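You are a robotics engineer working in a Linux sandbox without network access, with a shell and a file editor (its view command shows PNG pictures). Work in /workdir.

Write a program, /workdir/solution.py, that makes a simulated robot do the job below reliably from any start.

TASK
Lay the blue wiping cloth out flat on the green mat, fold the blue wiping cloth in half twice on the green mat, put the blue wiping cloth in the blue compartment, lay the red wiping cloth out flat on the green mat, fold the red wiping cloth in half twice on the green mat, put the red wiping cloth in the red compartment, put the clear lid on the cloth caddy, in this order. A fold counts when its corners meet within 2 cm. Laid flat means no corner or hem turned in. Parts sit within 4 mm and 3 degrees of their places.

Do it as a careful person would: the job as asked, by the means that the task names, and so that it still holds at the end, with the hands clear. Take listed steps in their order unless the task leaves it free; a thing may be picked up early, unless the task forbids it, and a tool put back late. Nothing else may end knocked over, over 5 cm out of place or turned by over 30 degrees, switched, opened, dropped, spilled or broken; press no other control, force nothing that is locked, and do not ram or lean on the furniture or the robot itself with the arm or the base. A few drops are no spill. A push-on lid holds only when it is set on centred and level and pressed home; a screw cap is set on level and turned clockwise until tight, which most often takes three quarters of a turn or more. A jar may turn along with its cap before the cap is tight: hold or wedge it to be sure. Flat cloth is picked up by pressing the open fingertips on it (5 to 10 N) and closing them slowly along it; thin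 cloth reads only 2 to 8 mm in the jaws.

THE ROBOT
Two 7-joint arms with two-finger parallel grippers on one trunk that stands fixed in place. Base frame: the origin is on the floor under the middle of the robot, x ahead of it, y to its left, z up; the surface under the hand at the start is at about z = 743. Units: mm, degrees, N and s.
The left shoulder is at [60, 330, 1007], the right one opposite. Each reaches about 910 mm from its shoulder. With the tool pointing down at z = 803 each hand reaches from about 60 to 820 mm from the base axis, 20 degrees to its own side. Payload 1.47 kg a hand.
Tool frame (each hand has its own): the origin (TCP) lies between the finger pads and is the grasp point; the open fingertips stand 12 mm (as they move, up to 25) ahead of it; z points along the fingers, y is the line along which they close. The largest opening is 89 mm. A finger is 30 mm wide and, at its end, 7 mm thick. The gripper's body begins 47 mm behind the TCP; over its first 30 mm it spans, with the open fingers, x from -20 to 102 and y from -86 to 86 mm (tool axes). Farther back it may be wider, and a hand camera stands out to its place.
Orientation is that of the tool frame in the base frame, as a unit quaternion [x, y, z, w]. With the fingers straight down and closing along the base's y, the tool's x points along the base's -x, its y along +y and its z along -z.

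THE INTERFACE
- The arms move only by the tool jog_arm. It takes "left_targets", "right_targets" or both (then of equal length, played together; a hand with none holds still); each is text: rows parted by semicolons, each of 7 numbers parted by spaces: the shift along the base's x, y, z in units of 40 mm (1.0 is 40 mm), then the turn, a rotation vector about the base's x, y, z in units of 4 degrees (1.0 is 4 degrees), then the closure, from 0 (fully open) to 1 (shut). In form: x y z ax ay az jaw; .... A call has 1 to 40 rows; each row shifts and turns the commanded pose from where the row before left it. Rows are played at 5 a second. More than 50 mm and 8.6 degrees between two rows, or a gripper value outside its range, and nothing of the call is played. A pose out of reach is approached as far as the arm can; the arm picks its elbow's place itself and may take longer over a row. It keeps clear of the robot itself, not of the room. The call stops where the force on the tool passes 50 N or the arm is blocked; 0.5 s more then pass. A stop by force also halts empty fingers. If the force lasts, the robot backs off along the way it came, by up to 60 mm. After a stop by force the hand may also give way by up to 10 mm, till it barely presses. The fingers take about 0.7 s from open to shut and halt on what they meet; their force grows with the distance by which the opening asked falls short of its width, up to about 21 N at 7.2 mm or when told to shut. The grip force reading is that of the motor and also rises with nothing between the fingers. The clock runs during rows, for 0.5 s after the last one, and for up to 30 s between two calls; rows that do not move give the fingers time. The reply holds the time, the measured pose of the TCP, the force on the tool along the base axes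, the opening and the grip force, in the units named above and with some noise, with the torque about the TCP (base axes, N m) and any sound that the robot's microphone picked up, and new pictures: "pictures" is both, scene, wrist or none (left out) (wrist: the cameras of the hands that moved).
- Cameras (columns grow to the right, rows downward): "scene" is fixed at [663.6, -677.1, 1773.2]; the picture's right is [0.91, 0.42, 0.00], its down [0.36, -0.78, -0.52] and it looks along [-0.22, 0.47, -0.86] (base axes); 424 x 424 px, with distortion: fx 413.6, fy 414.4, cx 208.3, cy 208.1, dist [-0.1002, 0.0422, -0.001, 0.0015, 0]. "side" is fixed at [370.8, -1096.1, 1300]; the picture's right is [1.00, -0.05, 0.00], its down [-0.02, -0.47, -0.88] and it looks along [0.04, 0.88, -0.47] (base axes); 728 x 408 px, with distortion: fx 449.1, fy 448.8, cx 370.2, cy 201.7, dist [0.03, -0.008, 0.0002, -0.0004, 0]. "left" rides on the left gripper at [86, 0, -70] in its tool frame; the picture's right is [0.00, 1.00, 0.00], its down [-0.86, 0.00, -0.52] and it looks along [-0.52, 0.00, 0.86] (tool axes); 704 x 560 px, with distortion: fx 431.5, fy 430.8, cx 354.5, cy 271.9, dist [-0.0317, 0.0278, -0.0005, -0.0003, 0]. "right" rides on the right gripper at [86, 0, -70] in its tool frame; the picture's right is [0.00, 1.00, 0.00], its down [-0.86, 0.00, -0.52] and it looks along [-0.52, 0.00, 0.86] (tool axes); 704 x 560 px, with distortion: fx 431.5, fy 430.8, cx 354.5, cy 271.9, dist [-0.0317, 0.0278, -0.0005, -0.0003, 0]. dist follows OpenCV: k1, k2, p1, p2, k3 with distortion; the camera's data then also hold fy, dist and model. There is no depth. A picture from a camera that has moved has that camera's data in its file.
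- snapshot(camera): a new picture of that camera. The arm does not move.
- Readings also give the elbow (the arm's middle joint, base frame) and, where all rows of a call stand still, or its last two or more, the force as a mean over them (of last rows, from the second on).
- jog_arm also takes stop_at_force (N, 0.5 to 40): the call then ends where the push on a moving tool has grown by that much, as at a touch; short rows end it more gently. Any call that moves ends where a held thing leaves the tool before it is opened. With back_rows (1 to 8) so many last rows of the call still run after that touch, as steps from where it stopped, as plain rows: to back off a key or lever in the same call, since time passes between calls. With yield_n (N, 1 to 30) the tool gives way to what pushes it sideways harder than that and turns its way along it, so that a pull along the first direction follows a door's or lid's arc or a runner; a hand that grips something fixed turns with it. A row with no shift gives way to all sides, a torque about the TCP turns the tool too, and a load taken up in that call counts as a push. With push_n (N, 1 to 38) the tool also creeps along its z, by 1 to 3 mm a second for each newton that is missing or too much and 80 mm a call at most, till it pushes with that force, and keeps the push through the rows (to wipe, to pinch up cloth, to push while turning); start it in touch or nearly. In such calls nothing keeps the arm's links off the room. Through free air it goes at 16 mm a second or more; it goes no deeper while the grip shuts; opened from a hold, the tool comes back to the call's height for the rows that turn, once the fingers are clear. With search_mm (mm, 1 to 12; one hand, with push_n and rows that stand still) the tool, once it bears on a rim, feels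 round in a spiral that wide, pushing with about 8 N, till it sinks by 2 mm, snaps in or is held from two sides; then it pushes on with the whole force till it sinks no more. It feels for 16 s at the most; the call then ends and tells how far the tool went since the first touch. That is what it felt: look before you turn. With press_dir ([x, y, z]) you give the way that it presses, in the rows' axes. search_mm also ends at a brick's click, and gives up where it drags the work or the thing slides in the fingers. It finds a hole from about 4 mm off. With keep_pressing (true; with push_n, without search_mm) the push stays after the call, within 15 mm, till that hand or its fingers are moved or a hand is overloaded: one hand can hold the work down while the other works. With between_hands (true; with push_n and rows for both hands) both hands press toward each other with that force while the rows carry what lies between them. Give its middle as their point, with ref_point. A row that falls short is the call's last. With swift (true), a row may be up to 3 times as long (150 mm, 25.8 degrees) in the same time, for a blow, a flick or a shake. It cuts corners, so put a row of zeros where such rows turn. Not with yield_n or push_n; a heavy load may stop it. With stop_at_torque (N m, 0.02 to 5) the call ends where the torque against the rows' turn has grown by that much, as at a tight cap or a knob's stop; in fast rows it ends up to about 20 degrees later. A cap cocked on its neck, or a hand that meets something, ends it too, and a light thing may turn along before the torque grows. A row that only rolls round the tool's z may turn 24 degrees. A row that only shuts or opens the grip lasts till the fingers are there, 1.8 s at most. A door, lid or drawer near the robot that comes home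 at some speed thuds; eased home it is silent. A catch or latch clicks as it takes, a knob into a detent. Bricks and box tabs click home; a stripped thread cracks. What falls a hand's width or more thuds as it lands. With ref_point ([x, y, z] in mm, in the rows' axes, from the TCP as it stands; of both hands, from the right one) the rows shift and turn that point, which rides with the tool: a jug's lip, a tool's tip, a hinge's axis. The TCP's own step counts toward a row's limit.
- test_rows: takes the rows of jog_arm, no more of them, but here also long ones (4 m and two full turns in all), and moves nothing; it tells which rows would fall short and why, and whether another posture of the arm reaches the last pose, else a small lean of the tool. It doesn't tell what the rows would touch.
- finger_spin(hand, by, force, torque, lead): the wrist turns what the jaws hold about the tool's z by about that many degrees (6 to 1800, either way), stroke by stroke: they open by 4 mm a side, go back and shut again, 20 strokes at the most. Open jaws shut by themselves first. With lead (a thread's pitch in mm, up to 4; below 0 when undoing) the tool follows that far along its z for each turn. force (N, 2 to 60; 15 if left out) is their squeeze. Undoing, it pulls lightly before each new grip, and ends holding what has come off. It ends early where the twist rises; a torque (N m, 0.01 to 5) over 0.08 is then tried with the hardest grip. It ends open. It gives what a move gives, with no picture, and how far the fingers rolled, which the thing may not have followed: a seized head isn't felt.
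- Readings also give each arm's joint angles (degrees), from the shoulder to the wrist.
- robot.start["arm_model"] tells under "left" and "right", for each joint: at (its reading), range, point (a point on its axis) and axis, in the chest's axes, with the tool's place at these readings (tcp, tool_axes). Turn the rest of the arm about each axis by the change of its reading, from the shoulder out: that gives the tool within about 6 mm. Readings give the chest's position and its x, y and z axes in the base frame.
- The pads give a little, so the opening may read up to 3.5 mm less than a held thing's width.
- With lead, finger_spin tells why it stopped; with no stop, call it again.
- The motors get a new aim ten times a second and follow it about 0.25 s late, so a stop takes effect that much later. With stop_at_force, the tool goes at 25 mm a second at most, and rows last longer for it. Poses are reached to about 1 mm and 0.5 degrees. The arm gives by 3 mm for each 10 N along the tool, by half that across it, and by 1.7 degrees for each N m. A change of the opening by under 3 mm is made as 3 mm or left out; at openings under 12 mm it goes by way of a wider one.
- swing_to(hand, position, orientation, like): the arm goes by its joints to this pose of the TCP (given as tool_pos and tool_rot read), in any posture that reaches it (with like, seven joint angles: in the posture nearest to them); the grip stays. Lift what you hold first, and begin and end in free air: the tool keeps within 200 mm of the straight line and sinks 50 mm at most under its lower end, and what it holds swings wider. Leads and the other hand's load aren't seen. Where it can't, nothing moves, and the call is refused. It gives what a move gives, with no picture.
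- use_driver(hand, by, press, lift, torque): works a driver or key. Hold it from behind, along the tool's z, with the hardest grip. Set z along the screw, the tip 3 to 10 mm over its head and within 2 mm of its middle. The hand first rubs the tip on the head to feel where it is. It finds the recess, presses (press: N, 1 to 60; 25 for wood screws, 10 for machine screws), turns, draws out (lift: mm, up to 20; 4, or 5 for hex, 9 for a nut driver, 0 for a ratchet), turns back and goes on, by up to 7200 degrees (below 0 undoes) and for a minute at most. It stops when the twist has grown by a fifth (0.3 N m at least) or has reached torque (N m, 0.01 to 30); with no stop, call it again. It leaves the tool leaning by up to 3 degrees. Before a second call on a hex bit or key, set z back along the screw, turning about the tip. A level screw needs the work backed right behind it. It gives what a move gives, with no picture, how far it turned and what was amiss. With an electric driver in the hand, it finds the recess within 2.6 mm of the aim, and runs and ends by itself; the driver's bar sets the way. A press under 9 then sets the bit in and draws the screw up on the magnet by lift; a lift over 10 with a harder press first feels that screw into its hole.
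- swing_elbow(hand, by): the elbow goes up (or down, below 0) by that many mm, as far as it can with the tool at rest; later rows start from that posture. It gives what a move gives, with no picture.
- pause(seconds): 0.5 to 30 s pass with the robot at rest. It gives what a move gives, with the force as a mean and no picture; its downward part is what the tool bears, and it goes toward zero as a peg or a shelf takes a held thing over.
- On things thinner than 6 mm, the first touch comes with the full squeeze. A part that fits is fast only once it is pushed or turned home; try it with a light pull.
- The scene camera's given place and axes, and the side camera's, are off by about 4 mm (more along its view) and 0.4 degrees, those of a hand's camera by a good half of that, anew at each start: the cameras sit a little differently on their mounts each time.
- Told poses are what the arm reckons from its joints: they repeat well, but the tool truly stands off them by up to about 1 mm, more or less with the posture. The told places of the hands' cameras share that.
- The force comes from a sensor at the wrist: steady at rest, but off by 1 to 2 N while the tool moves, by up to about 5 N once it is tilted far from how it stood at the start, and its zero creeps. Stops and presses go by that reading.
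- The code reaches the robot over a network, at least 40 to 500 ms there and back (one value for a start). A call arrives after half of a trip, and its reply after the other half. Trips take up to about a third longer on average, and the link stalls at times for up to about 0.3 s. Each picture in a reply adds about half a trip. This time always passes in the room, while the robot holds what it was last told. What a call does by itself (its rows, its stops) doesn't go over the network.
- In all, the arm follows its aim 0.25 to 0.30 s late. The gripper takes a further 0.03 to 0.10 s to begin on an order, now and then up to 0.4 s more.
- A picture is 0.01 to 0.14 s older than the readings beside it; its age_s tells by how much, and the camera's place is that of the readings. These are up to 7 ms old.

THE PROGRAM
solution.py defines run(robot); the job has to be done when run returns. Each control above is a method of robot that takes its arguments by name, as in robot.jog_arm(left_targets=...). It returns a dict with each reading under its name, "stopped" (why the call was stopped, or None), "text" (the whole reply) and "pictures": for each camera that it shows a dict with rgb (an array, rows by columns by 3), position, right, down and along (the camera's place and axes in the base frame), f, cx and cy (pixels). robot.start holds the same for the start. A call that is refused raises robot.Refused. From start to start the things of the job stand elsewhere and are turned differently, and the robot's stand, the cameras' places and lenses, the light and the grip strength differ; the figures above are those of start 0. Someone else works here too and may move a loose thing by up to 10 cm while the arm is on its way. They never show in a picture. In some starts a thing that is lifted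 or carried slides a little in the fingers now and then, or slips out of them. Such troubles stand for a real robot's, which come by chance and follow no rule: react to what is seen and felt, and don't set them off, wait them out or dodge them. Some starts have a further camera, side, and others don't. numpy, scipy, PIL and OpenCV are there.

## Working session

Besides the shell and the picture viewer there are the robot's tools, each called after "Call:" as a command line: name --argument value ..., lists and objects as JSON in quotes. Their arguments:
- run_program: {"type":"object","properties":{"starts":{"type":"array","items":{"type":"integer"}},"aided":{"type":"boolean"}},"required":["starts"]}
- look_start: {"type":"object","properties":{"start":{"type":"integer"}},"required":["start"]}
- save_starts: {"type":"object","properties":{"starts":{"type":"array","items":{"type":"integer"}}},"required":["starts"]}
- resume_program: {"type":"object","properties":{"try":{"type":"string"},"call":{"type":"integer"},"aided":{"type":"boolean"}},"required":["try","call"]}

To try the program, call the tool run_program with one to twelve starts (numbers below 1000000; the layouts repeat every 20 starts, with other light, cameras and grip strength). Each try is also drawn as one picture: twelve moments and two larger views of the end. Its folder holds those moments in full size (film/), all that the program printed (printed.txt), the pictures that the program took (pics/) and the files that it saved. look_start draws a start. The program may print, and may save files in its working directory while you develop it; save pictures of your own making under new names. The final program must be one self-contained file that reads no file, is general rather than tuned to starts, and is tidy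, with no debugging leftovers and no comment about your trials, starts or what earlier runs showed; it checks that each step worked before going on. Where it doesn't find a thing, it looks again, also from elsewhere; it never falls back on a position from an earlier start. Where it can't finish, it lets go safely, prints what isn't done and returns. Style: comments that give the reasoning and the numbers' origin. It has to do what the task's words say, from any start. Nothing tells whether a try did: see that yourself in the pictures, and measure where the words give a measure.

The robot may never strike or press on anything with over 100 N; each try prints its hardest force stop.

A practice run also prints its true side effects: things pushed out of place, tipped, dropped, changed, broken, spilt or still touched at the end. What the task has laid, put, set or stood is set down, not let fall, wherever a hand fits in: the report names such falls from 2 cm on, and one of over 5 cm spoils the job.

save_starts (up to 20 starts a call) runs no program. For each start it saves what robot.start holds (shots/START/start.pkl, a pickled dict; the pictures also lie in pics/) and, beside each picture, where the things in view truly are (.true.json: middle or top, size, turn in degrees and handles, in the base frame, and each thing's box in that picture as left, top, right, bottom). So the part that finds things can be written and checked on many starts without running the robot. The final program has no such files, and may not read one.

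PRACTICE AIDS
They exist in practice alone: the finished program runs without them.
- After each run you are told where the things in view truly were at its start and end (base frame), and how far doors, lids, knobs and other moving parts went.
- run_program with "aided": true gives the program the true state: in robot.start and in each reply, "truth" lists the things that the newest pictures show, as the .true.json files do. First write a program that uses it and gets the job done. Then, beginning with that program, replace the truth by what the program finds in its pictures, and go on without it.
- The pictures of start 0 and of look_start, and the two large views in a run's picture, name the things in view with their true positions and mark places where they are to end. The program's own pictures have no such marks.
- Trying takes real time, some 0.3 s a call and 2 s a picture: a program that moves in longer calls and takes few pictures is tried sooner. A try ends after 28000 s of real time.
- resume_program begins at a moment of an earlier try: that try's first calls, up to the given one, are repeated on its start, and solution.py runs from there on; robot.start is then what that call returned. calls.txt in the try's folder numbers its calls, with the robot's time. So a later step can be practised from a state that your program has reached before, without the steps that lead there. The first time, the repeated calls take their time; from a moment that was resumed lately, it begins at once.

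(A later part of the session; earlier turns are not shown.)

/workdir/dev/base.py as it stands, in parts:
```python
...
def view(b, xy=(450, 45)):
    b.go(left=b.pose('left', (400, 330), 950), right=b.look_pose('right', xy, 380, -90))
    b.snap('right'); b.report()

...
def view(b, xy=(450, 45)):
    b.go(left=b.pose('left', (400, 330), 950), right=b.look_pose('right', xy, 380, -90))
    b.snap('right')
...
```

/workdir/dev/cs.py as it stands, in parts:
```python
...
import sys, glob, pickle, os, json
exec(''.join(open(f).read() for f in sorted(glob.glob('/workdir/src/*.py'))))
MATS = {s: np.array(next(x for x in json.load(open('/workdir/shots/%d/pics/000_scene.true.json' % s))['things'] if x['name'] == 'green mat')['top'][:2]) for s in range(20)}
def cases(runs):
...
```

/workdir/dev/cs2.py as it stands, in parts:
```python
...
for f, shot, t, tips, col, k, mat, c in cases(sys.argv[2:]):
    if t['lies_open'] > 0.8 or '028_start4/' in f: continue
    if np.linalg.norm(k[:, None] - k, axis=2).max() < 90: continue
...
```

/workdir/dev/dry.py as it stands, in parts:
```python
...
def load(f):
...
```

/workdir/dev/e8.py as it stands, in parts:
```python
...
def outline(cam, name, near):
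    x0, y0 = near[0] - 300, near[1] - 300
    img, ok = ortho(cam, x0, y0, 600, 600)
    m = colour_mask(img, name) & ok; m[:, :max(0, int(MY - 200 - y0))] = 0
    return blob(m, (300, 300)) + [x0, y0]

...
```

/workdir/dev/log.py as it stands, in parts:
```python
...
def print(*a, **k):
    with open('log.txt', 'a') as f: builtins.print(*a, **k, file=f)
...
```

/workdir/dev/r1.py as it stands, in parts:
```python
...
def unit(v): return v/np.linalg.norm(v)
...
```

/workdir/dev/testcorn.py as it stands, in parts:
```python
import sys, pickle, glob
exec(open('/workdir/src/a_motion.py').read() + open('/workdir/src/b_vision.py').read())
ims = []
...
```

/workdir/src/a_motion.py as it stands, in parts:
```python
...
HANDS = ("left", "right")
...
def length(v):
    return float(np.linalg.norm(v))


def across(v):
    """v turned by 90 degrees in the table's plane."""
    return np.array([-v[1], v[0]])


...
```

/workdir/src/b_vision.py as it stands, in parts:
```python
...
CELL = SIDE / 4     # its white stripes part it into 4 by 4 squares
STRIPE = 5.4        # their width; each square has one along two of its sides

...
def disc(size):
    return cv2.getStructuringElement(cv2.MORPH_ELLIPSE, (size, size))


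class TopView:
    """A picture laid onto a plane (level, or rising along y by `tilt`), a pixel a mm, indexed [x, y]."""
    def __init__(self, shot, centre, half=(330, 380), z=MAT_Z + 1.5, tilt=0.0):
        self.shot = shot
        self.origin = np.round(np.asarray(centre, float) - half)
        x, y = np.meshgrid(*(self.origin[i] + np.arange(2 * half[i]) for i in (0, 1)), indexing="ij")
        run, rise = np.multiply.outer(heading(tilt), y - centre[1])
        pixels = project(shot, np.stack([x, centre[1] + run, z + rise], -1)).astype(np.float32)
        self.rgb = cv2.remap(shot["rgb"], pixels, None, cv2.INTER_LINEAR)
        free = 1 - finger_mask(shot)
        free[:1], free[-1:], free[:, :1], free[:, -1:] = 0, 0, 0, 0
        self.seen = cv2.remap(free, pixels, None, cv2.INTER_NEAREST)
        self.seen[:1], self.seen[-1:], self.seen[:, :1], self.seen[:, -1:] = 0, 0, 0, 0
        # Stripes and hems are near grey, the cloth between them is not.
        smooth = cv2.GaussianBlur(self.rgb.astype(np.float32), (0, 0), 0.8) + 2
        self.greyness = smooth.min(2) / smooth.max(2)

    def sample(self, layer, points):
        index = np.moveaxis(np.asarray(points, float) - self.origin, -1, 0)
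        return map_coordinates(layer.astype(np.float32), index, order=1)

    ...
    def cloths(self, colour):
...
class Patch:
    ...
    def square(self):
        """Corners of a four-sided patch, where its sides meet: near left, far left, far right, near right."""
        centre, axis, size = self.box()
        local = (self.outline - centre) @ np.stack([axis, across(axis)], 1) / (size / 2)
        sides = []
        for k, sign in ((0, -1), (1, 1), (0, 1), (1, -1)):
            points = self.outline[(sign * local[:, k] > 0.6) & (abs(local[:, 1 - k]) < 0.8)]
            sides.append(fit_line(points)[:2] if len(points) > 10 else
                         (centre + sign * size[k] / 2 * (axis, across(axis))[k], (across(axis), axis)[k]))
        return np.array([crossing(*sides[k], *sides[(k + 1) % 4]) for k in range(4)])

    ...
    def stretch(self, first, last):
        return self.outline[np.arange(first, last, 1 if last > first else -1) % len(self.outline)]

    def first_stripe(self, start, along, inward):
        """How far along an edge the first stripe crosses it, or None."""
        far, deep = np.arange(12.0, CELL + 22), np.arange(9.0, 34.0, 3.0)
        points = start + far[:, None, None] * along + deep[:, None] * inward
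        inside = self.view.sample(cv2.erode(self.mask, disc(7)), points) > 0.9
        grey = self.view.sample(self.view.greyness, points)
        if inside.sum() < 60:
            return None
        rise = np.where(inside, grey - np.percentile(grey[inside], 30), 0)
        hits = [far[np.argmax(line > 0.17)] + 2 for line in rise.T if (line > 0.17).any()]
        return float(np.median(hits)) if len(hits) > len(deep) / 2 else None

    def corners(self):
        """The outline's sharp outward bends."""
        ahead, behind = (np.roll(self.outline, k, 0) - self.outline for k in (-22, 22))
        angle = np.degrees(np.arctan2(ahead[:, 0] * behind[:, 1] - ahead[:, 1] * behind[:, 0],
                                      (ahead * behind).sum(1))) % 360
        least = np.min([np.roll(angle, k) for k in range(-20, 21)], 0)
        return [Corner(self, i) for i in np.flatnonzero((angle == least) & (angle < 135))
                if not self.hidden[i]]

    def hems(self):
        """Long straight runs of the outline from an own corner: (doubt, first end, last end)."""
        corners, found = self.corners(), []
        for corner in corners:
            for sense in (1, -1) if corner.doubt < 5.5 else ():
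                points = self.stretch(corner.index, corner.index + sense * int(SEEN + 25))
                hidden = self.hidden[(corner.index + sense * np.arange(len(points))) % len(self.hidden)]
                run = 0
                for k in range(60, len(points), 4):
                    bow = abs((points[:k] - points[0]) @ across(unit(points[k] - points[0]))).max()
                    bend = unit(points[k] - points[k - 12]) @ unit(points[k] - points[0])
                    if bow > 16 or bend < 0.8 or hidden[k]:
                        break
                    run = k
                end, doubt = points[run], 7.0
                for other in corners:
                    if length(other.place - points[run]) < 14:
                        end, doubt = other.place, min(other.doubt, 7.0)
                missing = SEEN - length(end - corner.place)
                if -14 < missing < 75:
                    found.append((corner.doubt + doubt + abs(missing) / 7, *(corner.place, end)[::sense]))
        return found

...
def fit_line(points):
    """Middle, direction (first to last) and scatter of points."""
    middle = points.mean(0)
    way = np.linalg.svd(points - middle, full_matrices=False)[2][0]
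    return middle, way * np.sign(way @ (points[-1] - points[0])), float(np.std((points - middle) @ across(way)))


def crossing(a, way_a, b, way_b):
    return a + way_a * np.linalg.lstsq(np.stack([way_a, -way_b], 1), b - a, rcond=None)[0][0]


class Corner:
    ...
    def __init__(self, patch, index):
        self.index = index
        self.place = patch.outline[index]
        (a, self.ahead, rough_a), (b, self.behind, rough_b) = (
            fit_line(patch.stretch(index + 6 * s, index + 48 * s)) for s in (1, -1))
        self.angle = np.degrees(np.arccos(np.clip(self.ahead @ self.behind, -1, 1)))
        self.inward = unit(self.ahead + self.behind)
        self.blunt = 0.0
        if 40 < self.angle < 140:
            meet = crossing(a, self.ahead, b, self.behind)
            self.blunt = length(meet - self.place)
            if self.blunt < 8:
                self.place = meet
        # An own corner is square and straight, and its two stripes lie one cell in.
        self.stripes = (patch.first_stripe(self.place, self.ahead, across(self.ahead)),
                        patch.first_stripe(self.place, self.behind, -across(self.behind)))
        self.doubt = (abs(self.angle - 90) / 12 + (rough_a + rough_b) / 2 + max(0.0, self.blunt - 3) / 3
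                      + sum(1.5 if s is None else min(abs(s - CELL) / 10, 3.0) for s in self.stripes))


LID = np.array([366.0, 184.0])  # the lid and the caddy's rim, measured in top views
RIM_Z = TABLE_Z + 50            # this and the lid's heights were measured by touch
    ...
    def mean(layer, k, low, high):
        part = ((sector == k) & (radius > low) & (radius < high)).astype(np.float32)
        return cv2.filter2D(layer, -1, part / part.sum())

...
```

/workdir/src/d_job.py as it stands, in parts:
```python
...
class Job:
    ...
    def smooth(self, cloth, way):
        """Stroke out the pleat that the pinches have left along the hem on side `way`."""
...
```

View /workdir/t.png

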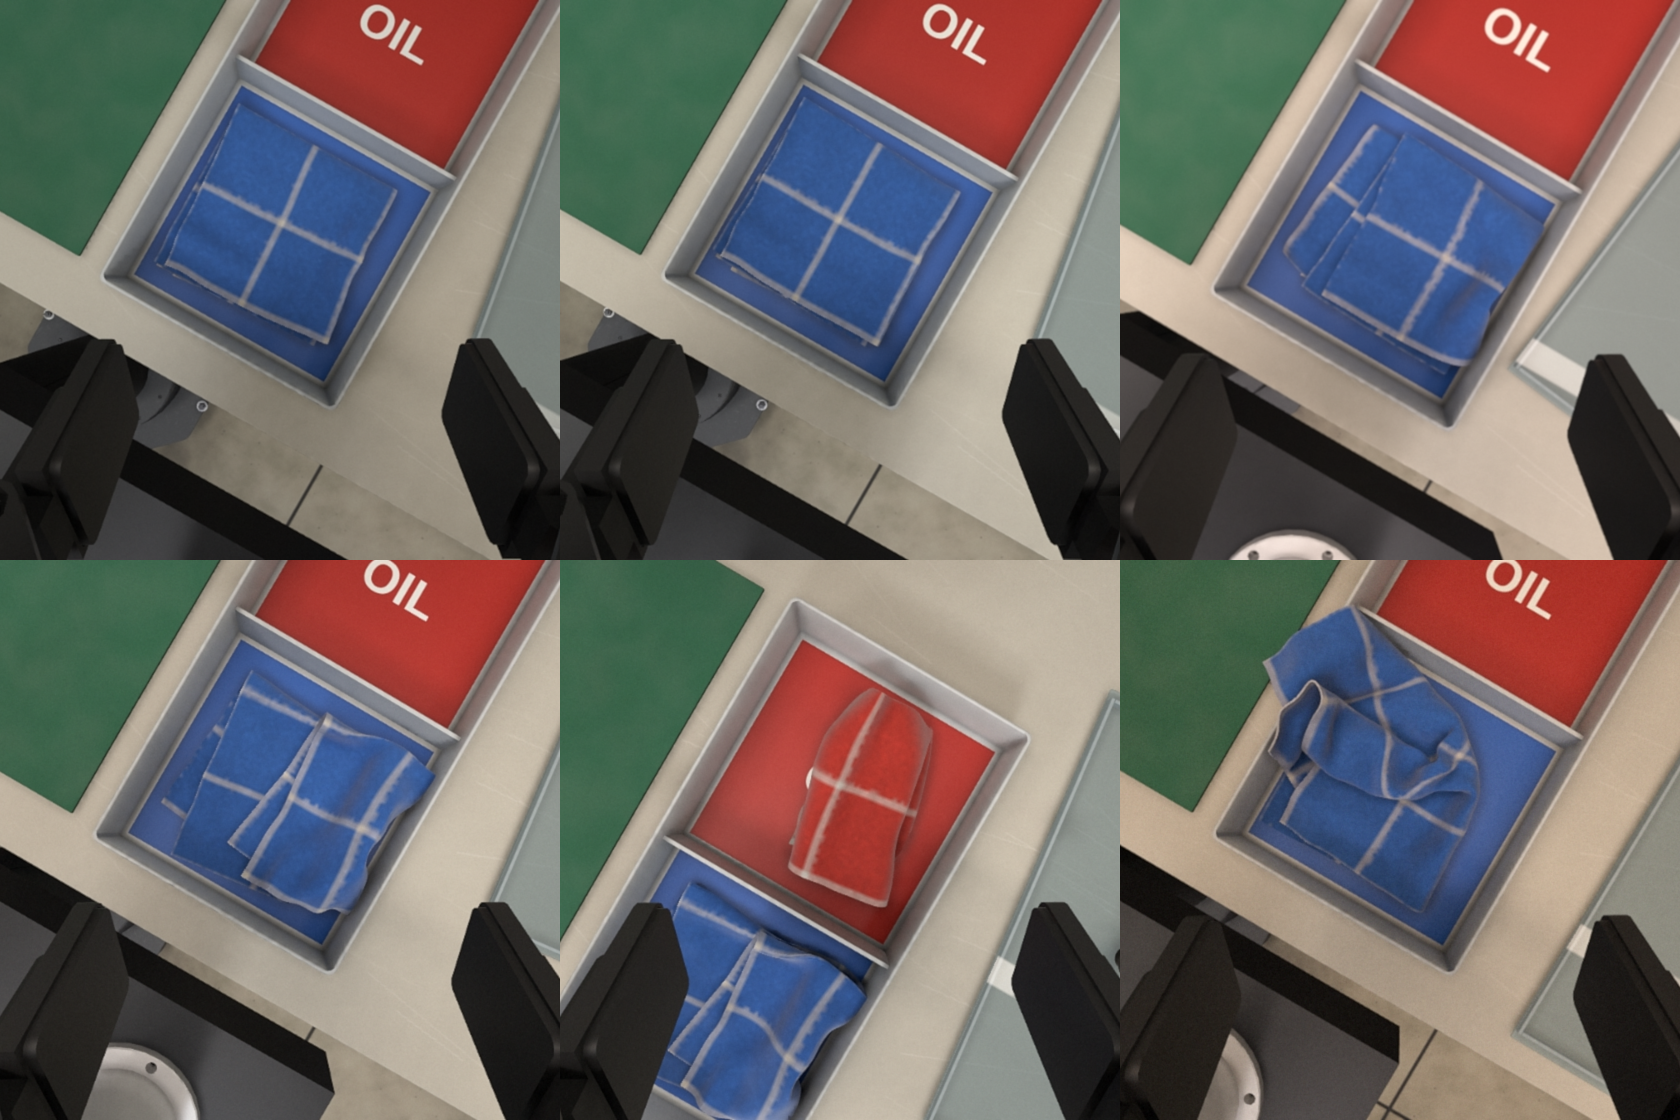

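```bash
cd /workdir; cat > dev/ce.py <<'E'
exec(open('/workdir/dev/cs.py').read().split("if __name__")[0])
def true_edge(P):
    v = P.view; rgb = v.rgb.astype(np.float32) + 4
    green = np.log(rgb[..., 1] / np.maximum(rgb[..., 0], rgb[..., 2])) if os.environ.get('M') else (rgb[..., 1] - np.maximum(rgb[..., 0], rgb[..., 2])) / rgb[..., 1]
    t = np.roll(P.outline, -5, 0) - np.roll(P.outline, 5, 0); t /= np.linalg.norm(t, axis=1)[:, None]
    n = np.stack([t[:, 1], -t[:, 0]], 1); deep = np.arange(-7, 7.1, 0.5)
    g = v.sample(green, P.outline + deep[:, None, None] * n)
    level = np.median(g[-1])
    cover = 1 - np.clip((g / level - 0.25) / 0.5, 0, 1)
    return P.outline + (cover.sum(0) * 0.5 - 7)[:, None] * n
def tips(P, outline):
    out = []
    for e in P.square():
        i = np.linalg.norm(outline - e, axis=1).argmin(); N = len(outline)
        (a, u, _), (b, w, _) = (fit_line(outline[(i + s * np.arange(6, 30)) % N]) for s in (1, -1))
        out.append(crossing(a, u, b, w))
    return np.array(out)
R = {}
for f, shot, t, _, col, k, mat, c in cases(sys.argv[1:]):
    if t['lies_open'] < 0.94: continue
    P = [p for p in TopView(shot, c).cloths(col) if p.area > 60000]
    if not P or not P[0].whole: continue
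    P = P[0]; q = P.square(); o = [np.linalg.norm(k[:, :2] - e, axis=1).argmin() for e in q]; K = k[o, :2]
    if len(set(o)) < 4 or np.linalg.norm(K - q, axis=1).max() > 16 or not (abs(P.outline - mat) < [187, 172]).all(): continue
    S = lambda q: np.linalg.norm(np.roll(q, -1, 0) - q, axis=1)
    r = [S(q) - S(K), S(tips(P, P.outline)) - S(K), S(tips(P, true_edge(P))) - S(K)]
    print(f[-24:], col, S(K).round(), *[x.round(0).astype(int) for x in r], (tips(P, true_edge(P)) - K).mean(0).round(1))
    for i, x in enumerate(r): R.setdefault(i, []).extend(x)
for i in R: print(np.mean(R[i]).round(1), np.std(R[i]).round(1))
E
python3 dev/ce.py 026 028 043
```

```text
runs/026_start0/k_19.pkl blue [263. 271. 262. 263.] [12  1 12 13] [10  9  7 12] [13 10  9 14] [ 3.4 -0.7]
runs/026_start1/k_06.pkl blue [260. 272. 259. 271.] [12  5 14 11] [3 8 6 3] [6 9 7 5] [-0.1  1.8]
runs/026_start1/k_10.pkl blue [267. 273. 263. 275.] [10 -1 10  1] [6 7 7 5] [7 8 8 7] [-1.3  1.8]
runs/026_start1/k_27.pkl blue [268. 274. 261. 272.] [ 9 -8 15  7] [10  2 12  8] [11  3 13  9] [-0.6  5. ]
uns/026_start10/k_12.pkl blue [266. 275. 258. 272.] [-1  1  1  1] [1 1 1 1] [2 2 3 2] [-0.8  0. ]
uns/026_start10/k_13.pkl blue [271. 277. 270. 273.] [-2 -7  0 -3] [ 2 -1  1  0] [5 1 3 2] [-0.9 -0.6]
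uns/026_start10/k_31.pkl blue [268. 273. 266. 274.] [-4 -3  1 -8] [ 2 -1  2  2] [4 1 4 4] [-1.5 -0.3]
uns/026_start10/k_32.pkl blue [266. 273. 265. 274.] [-1 -4  0 -9] [ 3 -1  1  1] [5 1 3 3] [-1.7  0.3]
uns/026_start10/k_34.pkl blue [267. 275. 266. 273.] [-2 -7  2 -5] [2 0 3 3] [4 3 5 4] [-0.5  0.5]
uns/026_start11/k_15.pkl blue [262. 274. 262. 275.] [10 -6  7 -4] [ 3 -1  1  2] [5 1 3 4] [-1.   1.7]
uns/026_start11/k_16.pkl blue [265. 273. 262. 275.] [ 7 -6  7 -4] [ 2 -1  2  0] [4 0 4 2] [-0.7  1.4]
uns/026_start11/k_17.pkl blue [265. 274. 256. 275.] [ 4 -1  6  3] [ 2 -1  1  1] [4 0 3 3] [-0.3  1.3]
uns/026_start11/k_18.pkl blue [273. 275. 268. 275.] [ 1 -2  5 -4] [ 2 -1  3  2] [4 1 5 4] [0.  1.7]
uns/026_start12/k_07.pkl blue [261. 274. 261. 271.] [7 0 8 6] [3 6 7 2] [5 7 8 4] [ 0.5 -0.5]
uns/026_start13/k_20.pkl blue [266. 270. 268. 264.] [3 3 9 3] [5 4 6 5] [6 4 8 7] [ 0.9 -0.5]
uns/026_start13/k_21.pkl blue [266. 270. 268. 267.] [3 1 9 2] [4 3 6 6] [6 5 8 7] [ 0.8 -0.2]
uns/026_start14/k_08.pkl blue [268. 274. 270. 272.] [ 5 -2  5 -3] [2 1 4 3] [4 3 6 5] [4.5 0.2]
uns/026_start14/k_11.pkl blue [248. 270. 267. 274.] [8 8 1 3] [ 2 -2  2  1] [ 4 -1  4  3] [ 3.6 -1.4]
uns/026_start14/k_12.pkl blue [269. 271. 267. 274.] [ 6  0  3 -2] [ 3 -1  2  3] [5 0 4 4] [ 3.3 -1.2]
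uns/026_start14/k_16.pkl blue [270. 271. 267. 275.] [ 6  0  3 -1] [ 2 -2  2  1] [4 0 4 3] [ 3.4 -0.7]
uns/026_start16/k_08.pkl blue [263. 272. 260. 275.] [ 9  4 10  4] [0 2 3 1] [2 4 5 2] [ 4.5 -3.3]
uns/026_start16/k_21.pkl blue [262. 273. 265. 270.] [12 -3  5 -2] [6 5 4 1] [8 7 5 3] [ 4.2 -3.2]
uns/026_start16/k_25.pkl blue [266. 273. 262. 273.] [ 6 -4  6  2] [3 3 2 3] [4 5 5 4] [ 3.  -2.4]
runs/026_start4/k_20.pkl blue [255. 268. 263. 273.] [15 -1  4 -4] [9 3 3 0] [10  5  5  2] [1.4 1.8]
runs/026_start4/k_23.pkl blue [254. 269. 262. 274.] [15 -2  4 -6] [ 9  1  3 -1] [11  3  5  1] [1.8 1.2]
runs/026_start5/k_08.pkl blue [262. 271. 259. 268.] [11  2  8 12] [3 5 4 1] [5 6 6 2] [ 0.8 -0.7]
runs/026_start5/k_09.pkl blue [264. 274. 272. 272.] [ 9 -2  3  2] [6 5 4 3] [8 6 6 5] [ 0.1 -1.6]
runs/026_start7/k_08.pkl blue [262. 276. 266. 277.] [ 10  -2   8 -13] [ 2  1  2 -1] [4 3 3 1] [ 0.2 -2.3]
runs/026_start7/k_09.pkl blue [264. 275. 265. 277.] [ 8 -5  6 -9] [2 0 2 0] [4 3 4 2] [-0.1 -2.2]
runs/026_start7/k_12.pkl blue [255. 275. 264. 272.] [ 5 -1  3  9] [ 3 -1  2  0] [5 0 4 1] [ 0.  -0.1]
runs/026_start7/k_13.pkl blue [266. 275. 266. 274.] [ 4 -4  2  0] [3 0 2 1] [5 2 5 4] [-0.2 -0.4]
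runs/026_start7/k_15.pkl blue [265. 275. 266. 278.] [-1 -5  8 -7] [2 2 2 1] [4 3 4 5] [ 0.4 -1.6]
runs/026_start7/k_16.pkl blue [265. 274. 264. 278.] [ 0 -6  7 -5] [2 2 4 0] [4 3 5 2] [ 0.2 -1.3]
runs/026_start7/k_18.pkl blue [268. 276. 265. 275.] [ 1 -9  1  1] [3 2 4 2] [5 4 5 5] [ 0.  -1.8]
runs/026_start7/k_19.pkl blue [269. 277. 266. 274.] [ 1 -8  0  0] [3 1 4 2] [4 3 6 3] [-0.  -1.7]
runs/026_start7/k_22.pkl blue [265. 275. 263. 278.] [ 3 -6  7 -5] [3 1 3 1] [4 3 4 2] [ 0.1 -1.5]
runs/026_start7/k_24.pkl blue [268. 276. 263. 276.] [ 3 -8  2  0] [2 2 3 2] [4 4 6 4] [ 0. -2.]
runs/026_start7/k_25.pkl blue [268. 277. 263. 274.] [ 3 -8  0 -1] [4 2 5 2] [5 3 6 3] [-0.5 -1.9]
runs/026_start7/k_27.pkl blue [262. 275. 265. 276.] [ 4 -5  2 -5] [3 2 3 1] [6 4 5 3] [-0.  -1.2]
runs/026_start7/k_28.pkl blue [265. 275. 264. 277.] [ 3 -4  1 -4] [3 2 3 1] [5 4 5 2] [ 0.3 -1.4]
runs/026_start7/k_29.pkl blue [257. 275. 268. 275.] [3 1 0 6] [2 3 3 0] [3 5 5 1] [ 1.  -1.5]
runs/026_start7/k_30.pkl blue [269. 276. 268. 275.] [ 2 -4 -1  0] [3 2 3 1] [5 4 5 3] [ 0.1 -1.8]
runs/028_start0/k_11.pkl blue [264. 272. 272. 276.] [11 10  8  3] [3 3 5 4] [4 4 7 5] [0.4 1.2]
runs/028_start0/k_28.pkl blue [272. 274. 260. 273.] [9 7 4 5] [6 3 5 9] [ 7  5  7 11] [-0.6  0.2]
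runs/028_start0/k_29.pkl blue [269. 275. 258. 274.] [11  4  2  2] [4 3 6 6] [6 5 8 9] [ 0.  -0.2]
runs/028_start0/k_30.pkl blue [266. 275. 270. 273.] [11  6  7  3] [2 3 6 4] [3 5 8 6] [1.  1.2]
uns/028_start10/k_08.pkl blue [268. 275. 248. 274.] [ 3 -3  7 -5] [ 0  0  2 -1] [2 3 4 1] [-2.   0.5]
uns/028_start10/k_09.pkl blue [264. 275. 261. 275.] [ 5  3  7 -1] [ 0 -3  0  2] [ 2 -2  3  3] [-2.2  0.7]
uns/028_start14/k_09.pkl blue [268. 275. 272. 267.] [6 3 4 5] [-1  0  2  2] [2 2 4 3] [-0.2 -0.3]
uns/028_start17/k_09.pkl blue [272. 270. 268. 269.] [-2 -4  6  0] [-5 -3 -3 -3] [-3  0 -1 -1] [1.9 0.2]
uns/028_start17/k_27.pkl blue [266. 275. 266. 271.] [ 7  0  0 -4] [-4 -6 -3 -3] [-1 -4 -1 -2] [ 0.2 -0. ]
runs/028_start2/k_12.pkl blue [265. 252. 272. 271.] [ 4 14  0  8] [-1  1  4  1] [0 2 6 2] [ 3.2 -0.4]
runs/028_start5/k_09.pkl blue [267. 273. 259. 273.] [12  3 17  5] [ 2  4 -3  9] [ 3  6 -1 12] [ 0.8 -2.5]
runs/028_start5/k_18.pkl blue [266. 267. 250. 273.] [12 12  7  9] [ 2  9 10  4] [ 4 12 12  5] [ 1.  -2.7]
runs/028_start8/k_10.pkl blue [248. 276. 264. 277.] [  5 -14  10  -4] [-1 -7 -4 -4] [ 1 -6 -2 -2] [-2.  -1.8]
runs/028_start8/k_11.pkl blue [252. 275. 263. 276.] [ 11 -11   5 -11] [-1 -4 -2 -4] [ 1 -2 -1 -2] [-1.6 -1.3]
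runs/028_start8/k_14.pkl blue [269. 275. 267. 273.] [ 1 -5  3 -4] [-5 -3 -4  0] [-2 -2 -2  2] [-2.8 -0.1]
uns/043_start15/k_02.pkl blue [268. 266. 271. 273.] [ 8  7  6 -3] [-2  1 -1  0] [0 3 1 2] [-0.3 -0.6]
2.3 5.9
2.1 3.1
3.9 3.1
```

```bash
cd /workdir; cp -r src /tmp/src_old; python3 - <<'E'
import re
p='src/b_vision.py'; s=open(p).read()
a=s.index('    def first_stripe('); b=s.index('    def corners(self):')
s=s[:a]+'''    def plain_round(self, point):
        """How far from the point the nearest stripe is, hems apart; 15 stray pixels do not count."""
        inner = cv2.erode(self.mask & self.view.seen, disc(15)) > 0
        marks = np.argwhere(inner & (self.view.stripes > 0.13)) + self.view.origin
        return min([CELL, *np.sort(np.linalg.norm(marks - point, axis=1))[15:16]])

'''+s[b:]
s=s.replace('''        self.greyness = smooth.min(2) / smooth.max(2)
''','''        self.greyness = smooth.min(2) / smooth.max(2)
        self.stripes = cv2.morphologyEx(self.greyness, cv2.MORPH_TOPHAT, disc(13))
''')
a=s.index('        (a, self.ahead, rough_a)'); b=s.index('LID = np.array')
s=s[:a]+'''        (a, self.ahead), (b, self.behind) = (fit_line(patch.stretch(index + 6 * s, index + 48 * s)) for s in (1, -1))
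        self.inward = unit(self.ahead + self.behind)
        meet = crossing(a, self.ahead, b, self.behind)
        if abs(self.ahead @ self.behind) < 0.77 and length(meet - self.place) < 8:
            self.place = meet
        near = patch.stretch(index - 10, index + 11)
        bend = np.degrees(np.arccos(np.clip(unit(near[0] - near[10]) @ unit(near[20] - near[10]), -1, 1)))
        # An own corner is sharp and a whole cell from any stripe; no other place is more than half a cell.
        self.doubt = (CELL - patch.plain_round(self.place)) / 11 + max(0.0, bend - 90) / 28


'''+s[b:]
s=s.replace('''    """Middle, direction (first to last) and scatter of points."""''','''    """Middle and direction (first to last) of points."""''')
s=s.replace('''    return middle, way * np.sign(way @ (points[-1] - points[0])), float(np.std((points - middle) @ across(way)))''','''    return middle, way * np.sign(way @ (points[-1] - points[0]))''')
s=s.replace('fit_line(points)[:2] if','fit_line(points) if')
s=s.replace("if corner.doubt < 5.5 else","if corner.doubt < HD else").replace("end, doubt = points[run], 7.0","end, doubt = points[run], 5.0").replace("min(other.doubt, 7.0)","min(other.doubt, 5.0)")
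s=s.replace("STRIPE = 5.4 ","HD = 3.0\nSTRIPE = 5.4 ")
open(p,'w').write(s)
E
cat > dev/ch.py <<'E'
import sys,glob,os,pickle
src=open('/workdir/dev/cs.py').read().split("if __name__")[0].replace('/workdir/src', os.environ.get('SRC','/workdir/src'))
exec(src)
out={}
for f, shot, t, tips, col, k, mat, c in cases(sys.argv[2:]):
    if not 0.5 < t['lies_open'] < 0.93 or min(tips[h][2] for h in HANDS) < 765 or '028_start4/' in f: continue
    P = [p for p in TopView(shot, c).cloths(col) if p.area > 6000]
    if not P: continue
    P = min(P, key=lambda p: length(p.centre - t['centre'][:2])); out[f] = {}
    for HD in ((2, 2.5, 3, 3.5, 4.5) if 'SRC' not in os.environ else (0,)):
        H = P.hems()
        if not H: out[f][HD] = None; continue
        d, a, b = min(H, key=lambda h: h[0])
        D = [np.linalg.norm(k[:, :2] - p, axis=1) for p in (a, b)]
        out[f][HD] = max(D[0].min(), D[1].min())
for HD in out[f] if f in out else list(out.values())[0]:
    v = [o[HD] for o in out.values()]
    print(HD, len(v), 'none', sum(x is None for x in v), '<20', sum(x is not None and x < 20 for x in v), '20-45', sum(x is not None and 20 <= x < 45 for x in v), '>45', sum(x is not None and x >= 45 for x in v))
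pickle.dump(out, open(sys.argv[1], 'wb'))
E
SRC=/tmp/src_old python3 dev/ch.py /tmp/h0.pkl 020 026 028 & python3 dev/ch.py /tmp/h1.pkl 020 026 028; wait
```

```text
0 244 none 5 <20 218 20-45 12 >45 9
2 244 none 12 <20 213 20-45 7 >45 12
2.5 244 none 10 <20 215 20-45 7 >45 12
3 244 none 10 <20 215 20-45 7 >45 12
3.5 244 none 9 <20 215 20-45 8 >45 12
4.5 244 none 5 <20 214 20-45 12 >45 13
```

```bash
cd /workdir; python3 - <<'E'
import json,numpy as np
for s in range(20):
    T={x['name']:x for x in json.load(open('shots/%d/pics/000_scene.true.json'%s))['things']}
    m=np.array(T['green mat']['top'][:2])
    print(s,m.astype(int),*[(n[:6],(np.array((T[n].get('centre') or T[n]['top'])[:2])-m).astype(int).tolist(),T[n].get('yaw','')) for n in T if n not in('green mat','red compartment')])
E
grep -h -A1 "Trouble:" runs/02[0-8]_*/log.txt | grep -o -E "Trouble: .*" | sed 's/row [0-9]*/row N/' | cut -c1-150| sort | uniq -c | sort -rn | head -20; grep -h -o -E "(stopped|left the|slip).*" runs/02[0-8]_*/times.txt | sed 's/[0-9.]\+/N/g' | cut -c1-160 | sort | uniq -c | sort -rn | head
```

```text
0 [439  45] ('blue w', [-80, 252], '') ('blue c', [-96, -305], -90.0) ('red wi', [185, 313], '') ('clear ', [83, -558], -87.0) ('cloth ', [-5, -305], -90.0)
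1 [489  45] ('blue w', [-83, 286], '') ('blue c', [-96, -305], -90.0) ('red wi', [186, 310], '') ('clear ', [67, -506], -90.0) ('cloth ', [-5, -305], -90.0)
2 [439  45] ('blue w', [-122, 234], '') ('blue c', [-96, -305], -90.0) ('red wi', [166, 317], '') ('clear ', [94, -537], -95.0) ('cloth ', [-5, -305], -90.0)
3 [439 -55] ('blue w', [-159, 234], '') ('blue c', [-96, -305], -90.0) ('red wi', [140, 280], '') ('clear ', [-21, -539], -91.0) ('cloth ', [-5, -305], -90.0)
4 [539 145] ('blue w', [-99, 238], '') ('blue c', [-96, -305], -90.0) ('red wi', [212, 350], '') ('clear ', [45, -562], -86.0) ('cloth ', [-5, -305], -90.0)
5 [439 -55] ('blue w', [-93, 250], '') ('blue c', [-96, -305], -90.0) ('red wi', [128, 307], '') ('clear ', [-32, -562], -91.0) ('cloth ', [-5, -305], -90.0)
6 [489  -5] ('blue w', [-109, 227], '') ('blue c', [-96, -305], -90.0) ('red wi', [176, 295], '') ('clear ', [-8, -556], -88.0) ('cloth ', [-5, -305], -90.0)
7 [439  45] ('blue w', [-103, 304], '') ('blue c', [-96, -305], -90.0) ('red wi', [201, 298], '') ('clear ', [24, -541], -100.0) ('cloth ', [-5, -305], -90.0)
8 [439  95] ('blue w', [-165, 322], '') ('blue c', [-96, -305], -90.0) ('red wi', [158, 322], '') ('clear ', [-23, -531], -85.0) ('cloth ', [-5, -305], -90.0)
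9 [489  -5] ('blue w', [-90, 309], '') ('blue c', [-96, -305], -90.0) ('red wi', [180, 309], '') ('clear ', [2, -549], -83.0) ('cloth ', [-5, -305], -90.0)
10 [439  45] ('blue w', [-128, 275], '') ('blue c', [-96, -305], -90.0) ('red wi', [205, 292], '') ('clear ', [-9, -541], -82.0) ('cloth ', [-5, -305], -90.0)
11 [439  45] ('blue w', [-60, 326], '') ('blue c', [-96, -305], -90.0) ('red wi', [166, 321], '') ('clear ', [-16, -539], -99.0) ('cloth ', [-5, -305], -90.0)
12 [439 145] ('blue w', [-63, 217], '') ('blue c', [-95, -305], -90.0) ('red wi', [167, 345], '') ('clear ', [61, -563], -88.0) ('cloth ', [-5, -305], -90.0)
13 [439  45] ('blue w', [-106, 280], '') ('blue c', [-96, -305], -90.0) ('red wi', [184, 284], '') ('clear ', [35, -533], -97.0) ('cloth ', [-5, -305], -90.0)
14 [439  -5] ('blue w', [-64, 326], '') ('blue c', [-96, -305], -90.0) ('red wi', [188, 308], '') ('clear ', [84, -554], -83.0) ('cloth ', [-5, -305], -90.0)
15 [489  95] ('blue w', [-164, 284], '') ('blue c', [-95, -305], -90.0) ('red wi', [138, 304], '') ('clear ', [36, -565], -90.0) ('cloth ', [-5, -305], -90.0)
16 [489  95] ('blue w', [-99, 325], '') ('blue c', [-95, -305], -90.0) ('red wi', [223, 305], '') ('clear ', [71, -539], 82.0) ('cloth ', [-5, -305], -90.0)
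17 [489  95] ('blue w', [-84, 226], '') ('blue c', [-95, -305], -90.0) ('red wi', [201, 274], '') ('clear ', [51, -541], 99.0) ('cloth ', [-5, -305], -90.0)
18 [489  -5] ('blue w', [-119, 274], '') ('blue c', [-96, -305], -90.0) ('red wi', [210, 314], '') ('clear ', [125, -543], -97.0) ('cloth ', [-5, -305], -90.0)
19 [489  -5] ('blue w', [-138, 226], '') ('blue c', [-96, -305], -90.0) ('red wi', [173, 313], '') ('clear ', [3, -534], 83.0) ('cloth ', [-5, -305], -90.0)
     24 Trouble: stopped in row N (left hand): the held thing left the tool; the commanded pose is now the measured one
     17 Trouble: the blue cloth does not come flat
     12 Trouble: the hands would touch each other
     10 Trouble: the left hand holds no cloth
      9 Trouble: stopped in row N (right hand): the held thing left the tool; the commanded pose is now the measured one
      8 Trouble: the lid is not to be found
      8 Trouble: an arm fell short of its way
      7 Trouble: the right hand holds no cloth
      6 Trouble: the hands hold the cloth too near together
      4 Trouble: the lid is not on the caddy
      4 Trouble: the fingertips do not come to rest on the cloth
      4 Trouble: stopped in row N (left hand): the force on the tool passed its limit at 50 N (the readings are from after the stop); the commanded pose is no
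      1 Trouble: the red cloth does not come flat
    230 stopped in row N (right hand): the force on the tool changed by as much as was asked; the commanded pose now lies on the row's line, as far along as the tool go
    147 stopped in row N (left hand): the force on the tool changed by as much as was asked; the commanded pose now lies on the row's line, as far along as the tool got
     24 stopped in row N (left hand): the held thing left the tool; the commanded pose is now the measured one
     11 stopped in row N (right hand): the held thing left the tool; the commanded pose is now the measured one
      5 stopped in row N (left hand): the force on the tool passed its limit at N N (the readings are from after the stop); the commanded pose is now the measured one
      4 stopped in row N (right hand): it sank and bears again, or is held from two sides; the commanded pose is now the measured one
      1 stopped in row N (right hand): the force on the tool passed its limit at N N (the readings are from after the stop); the commanded pose is now the measured one
```

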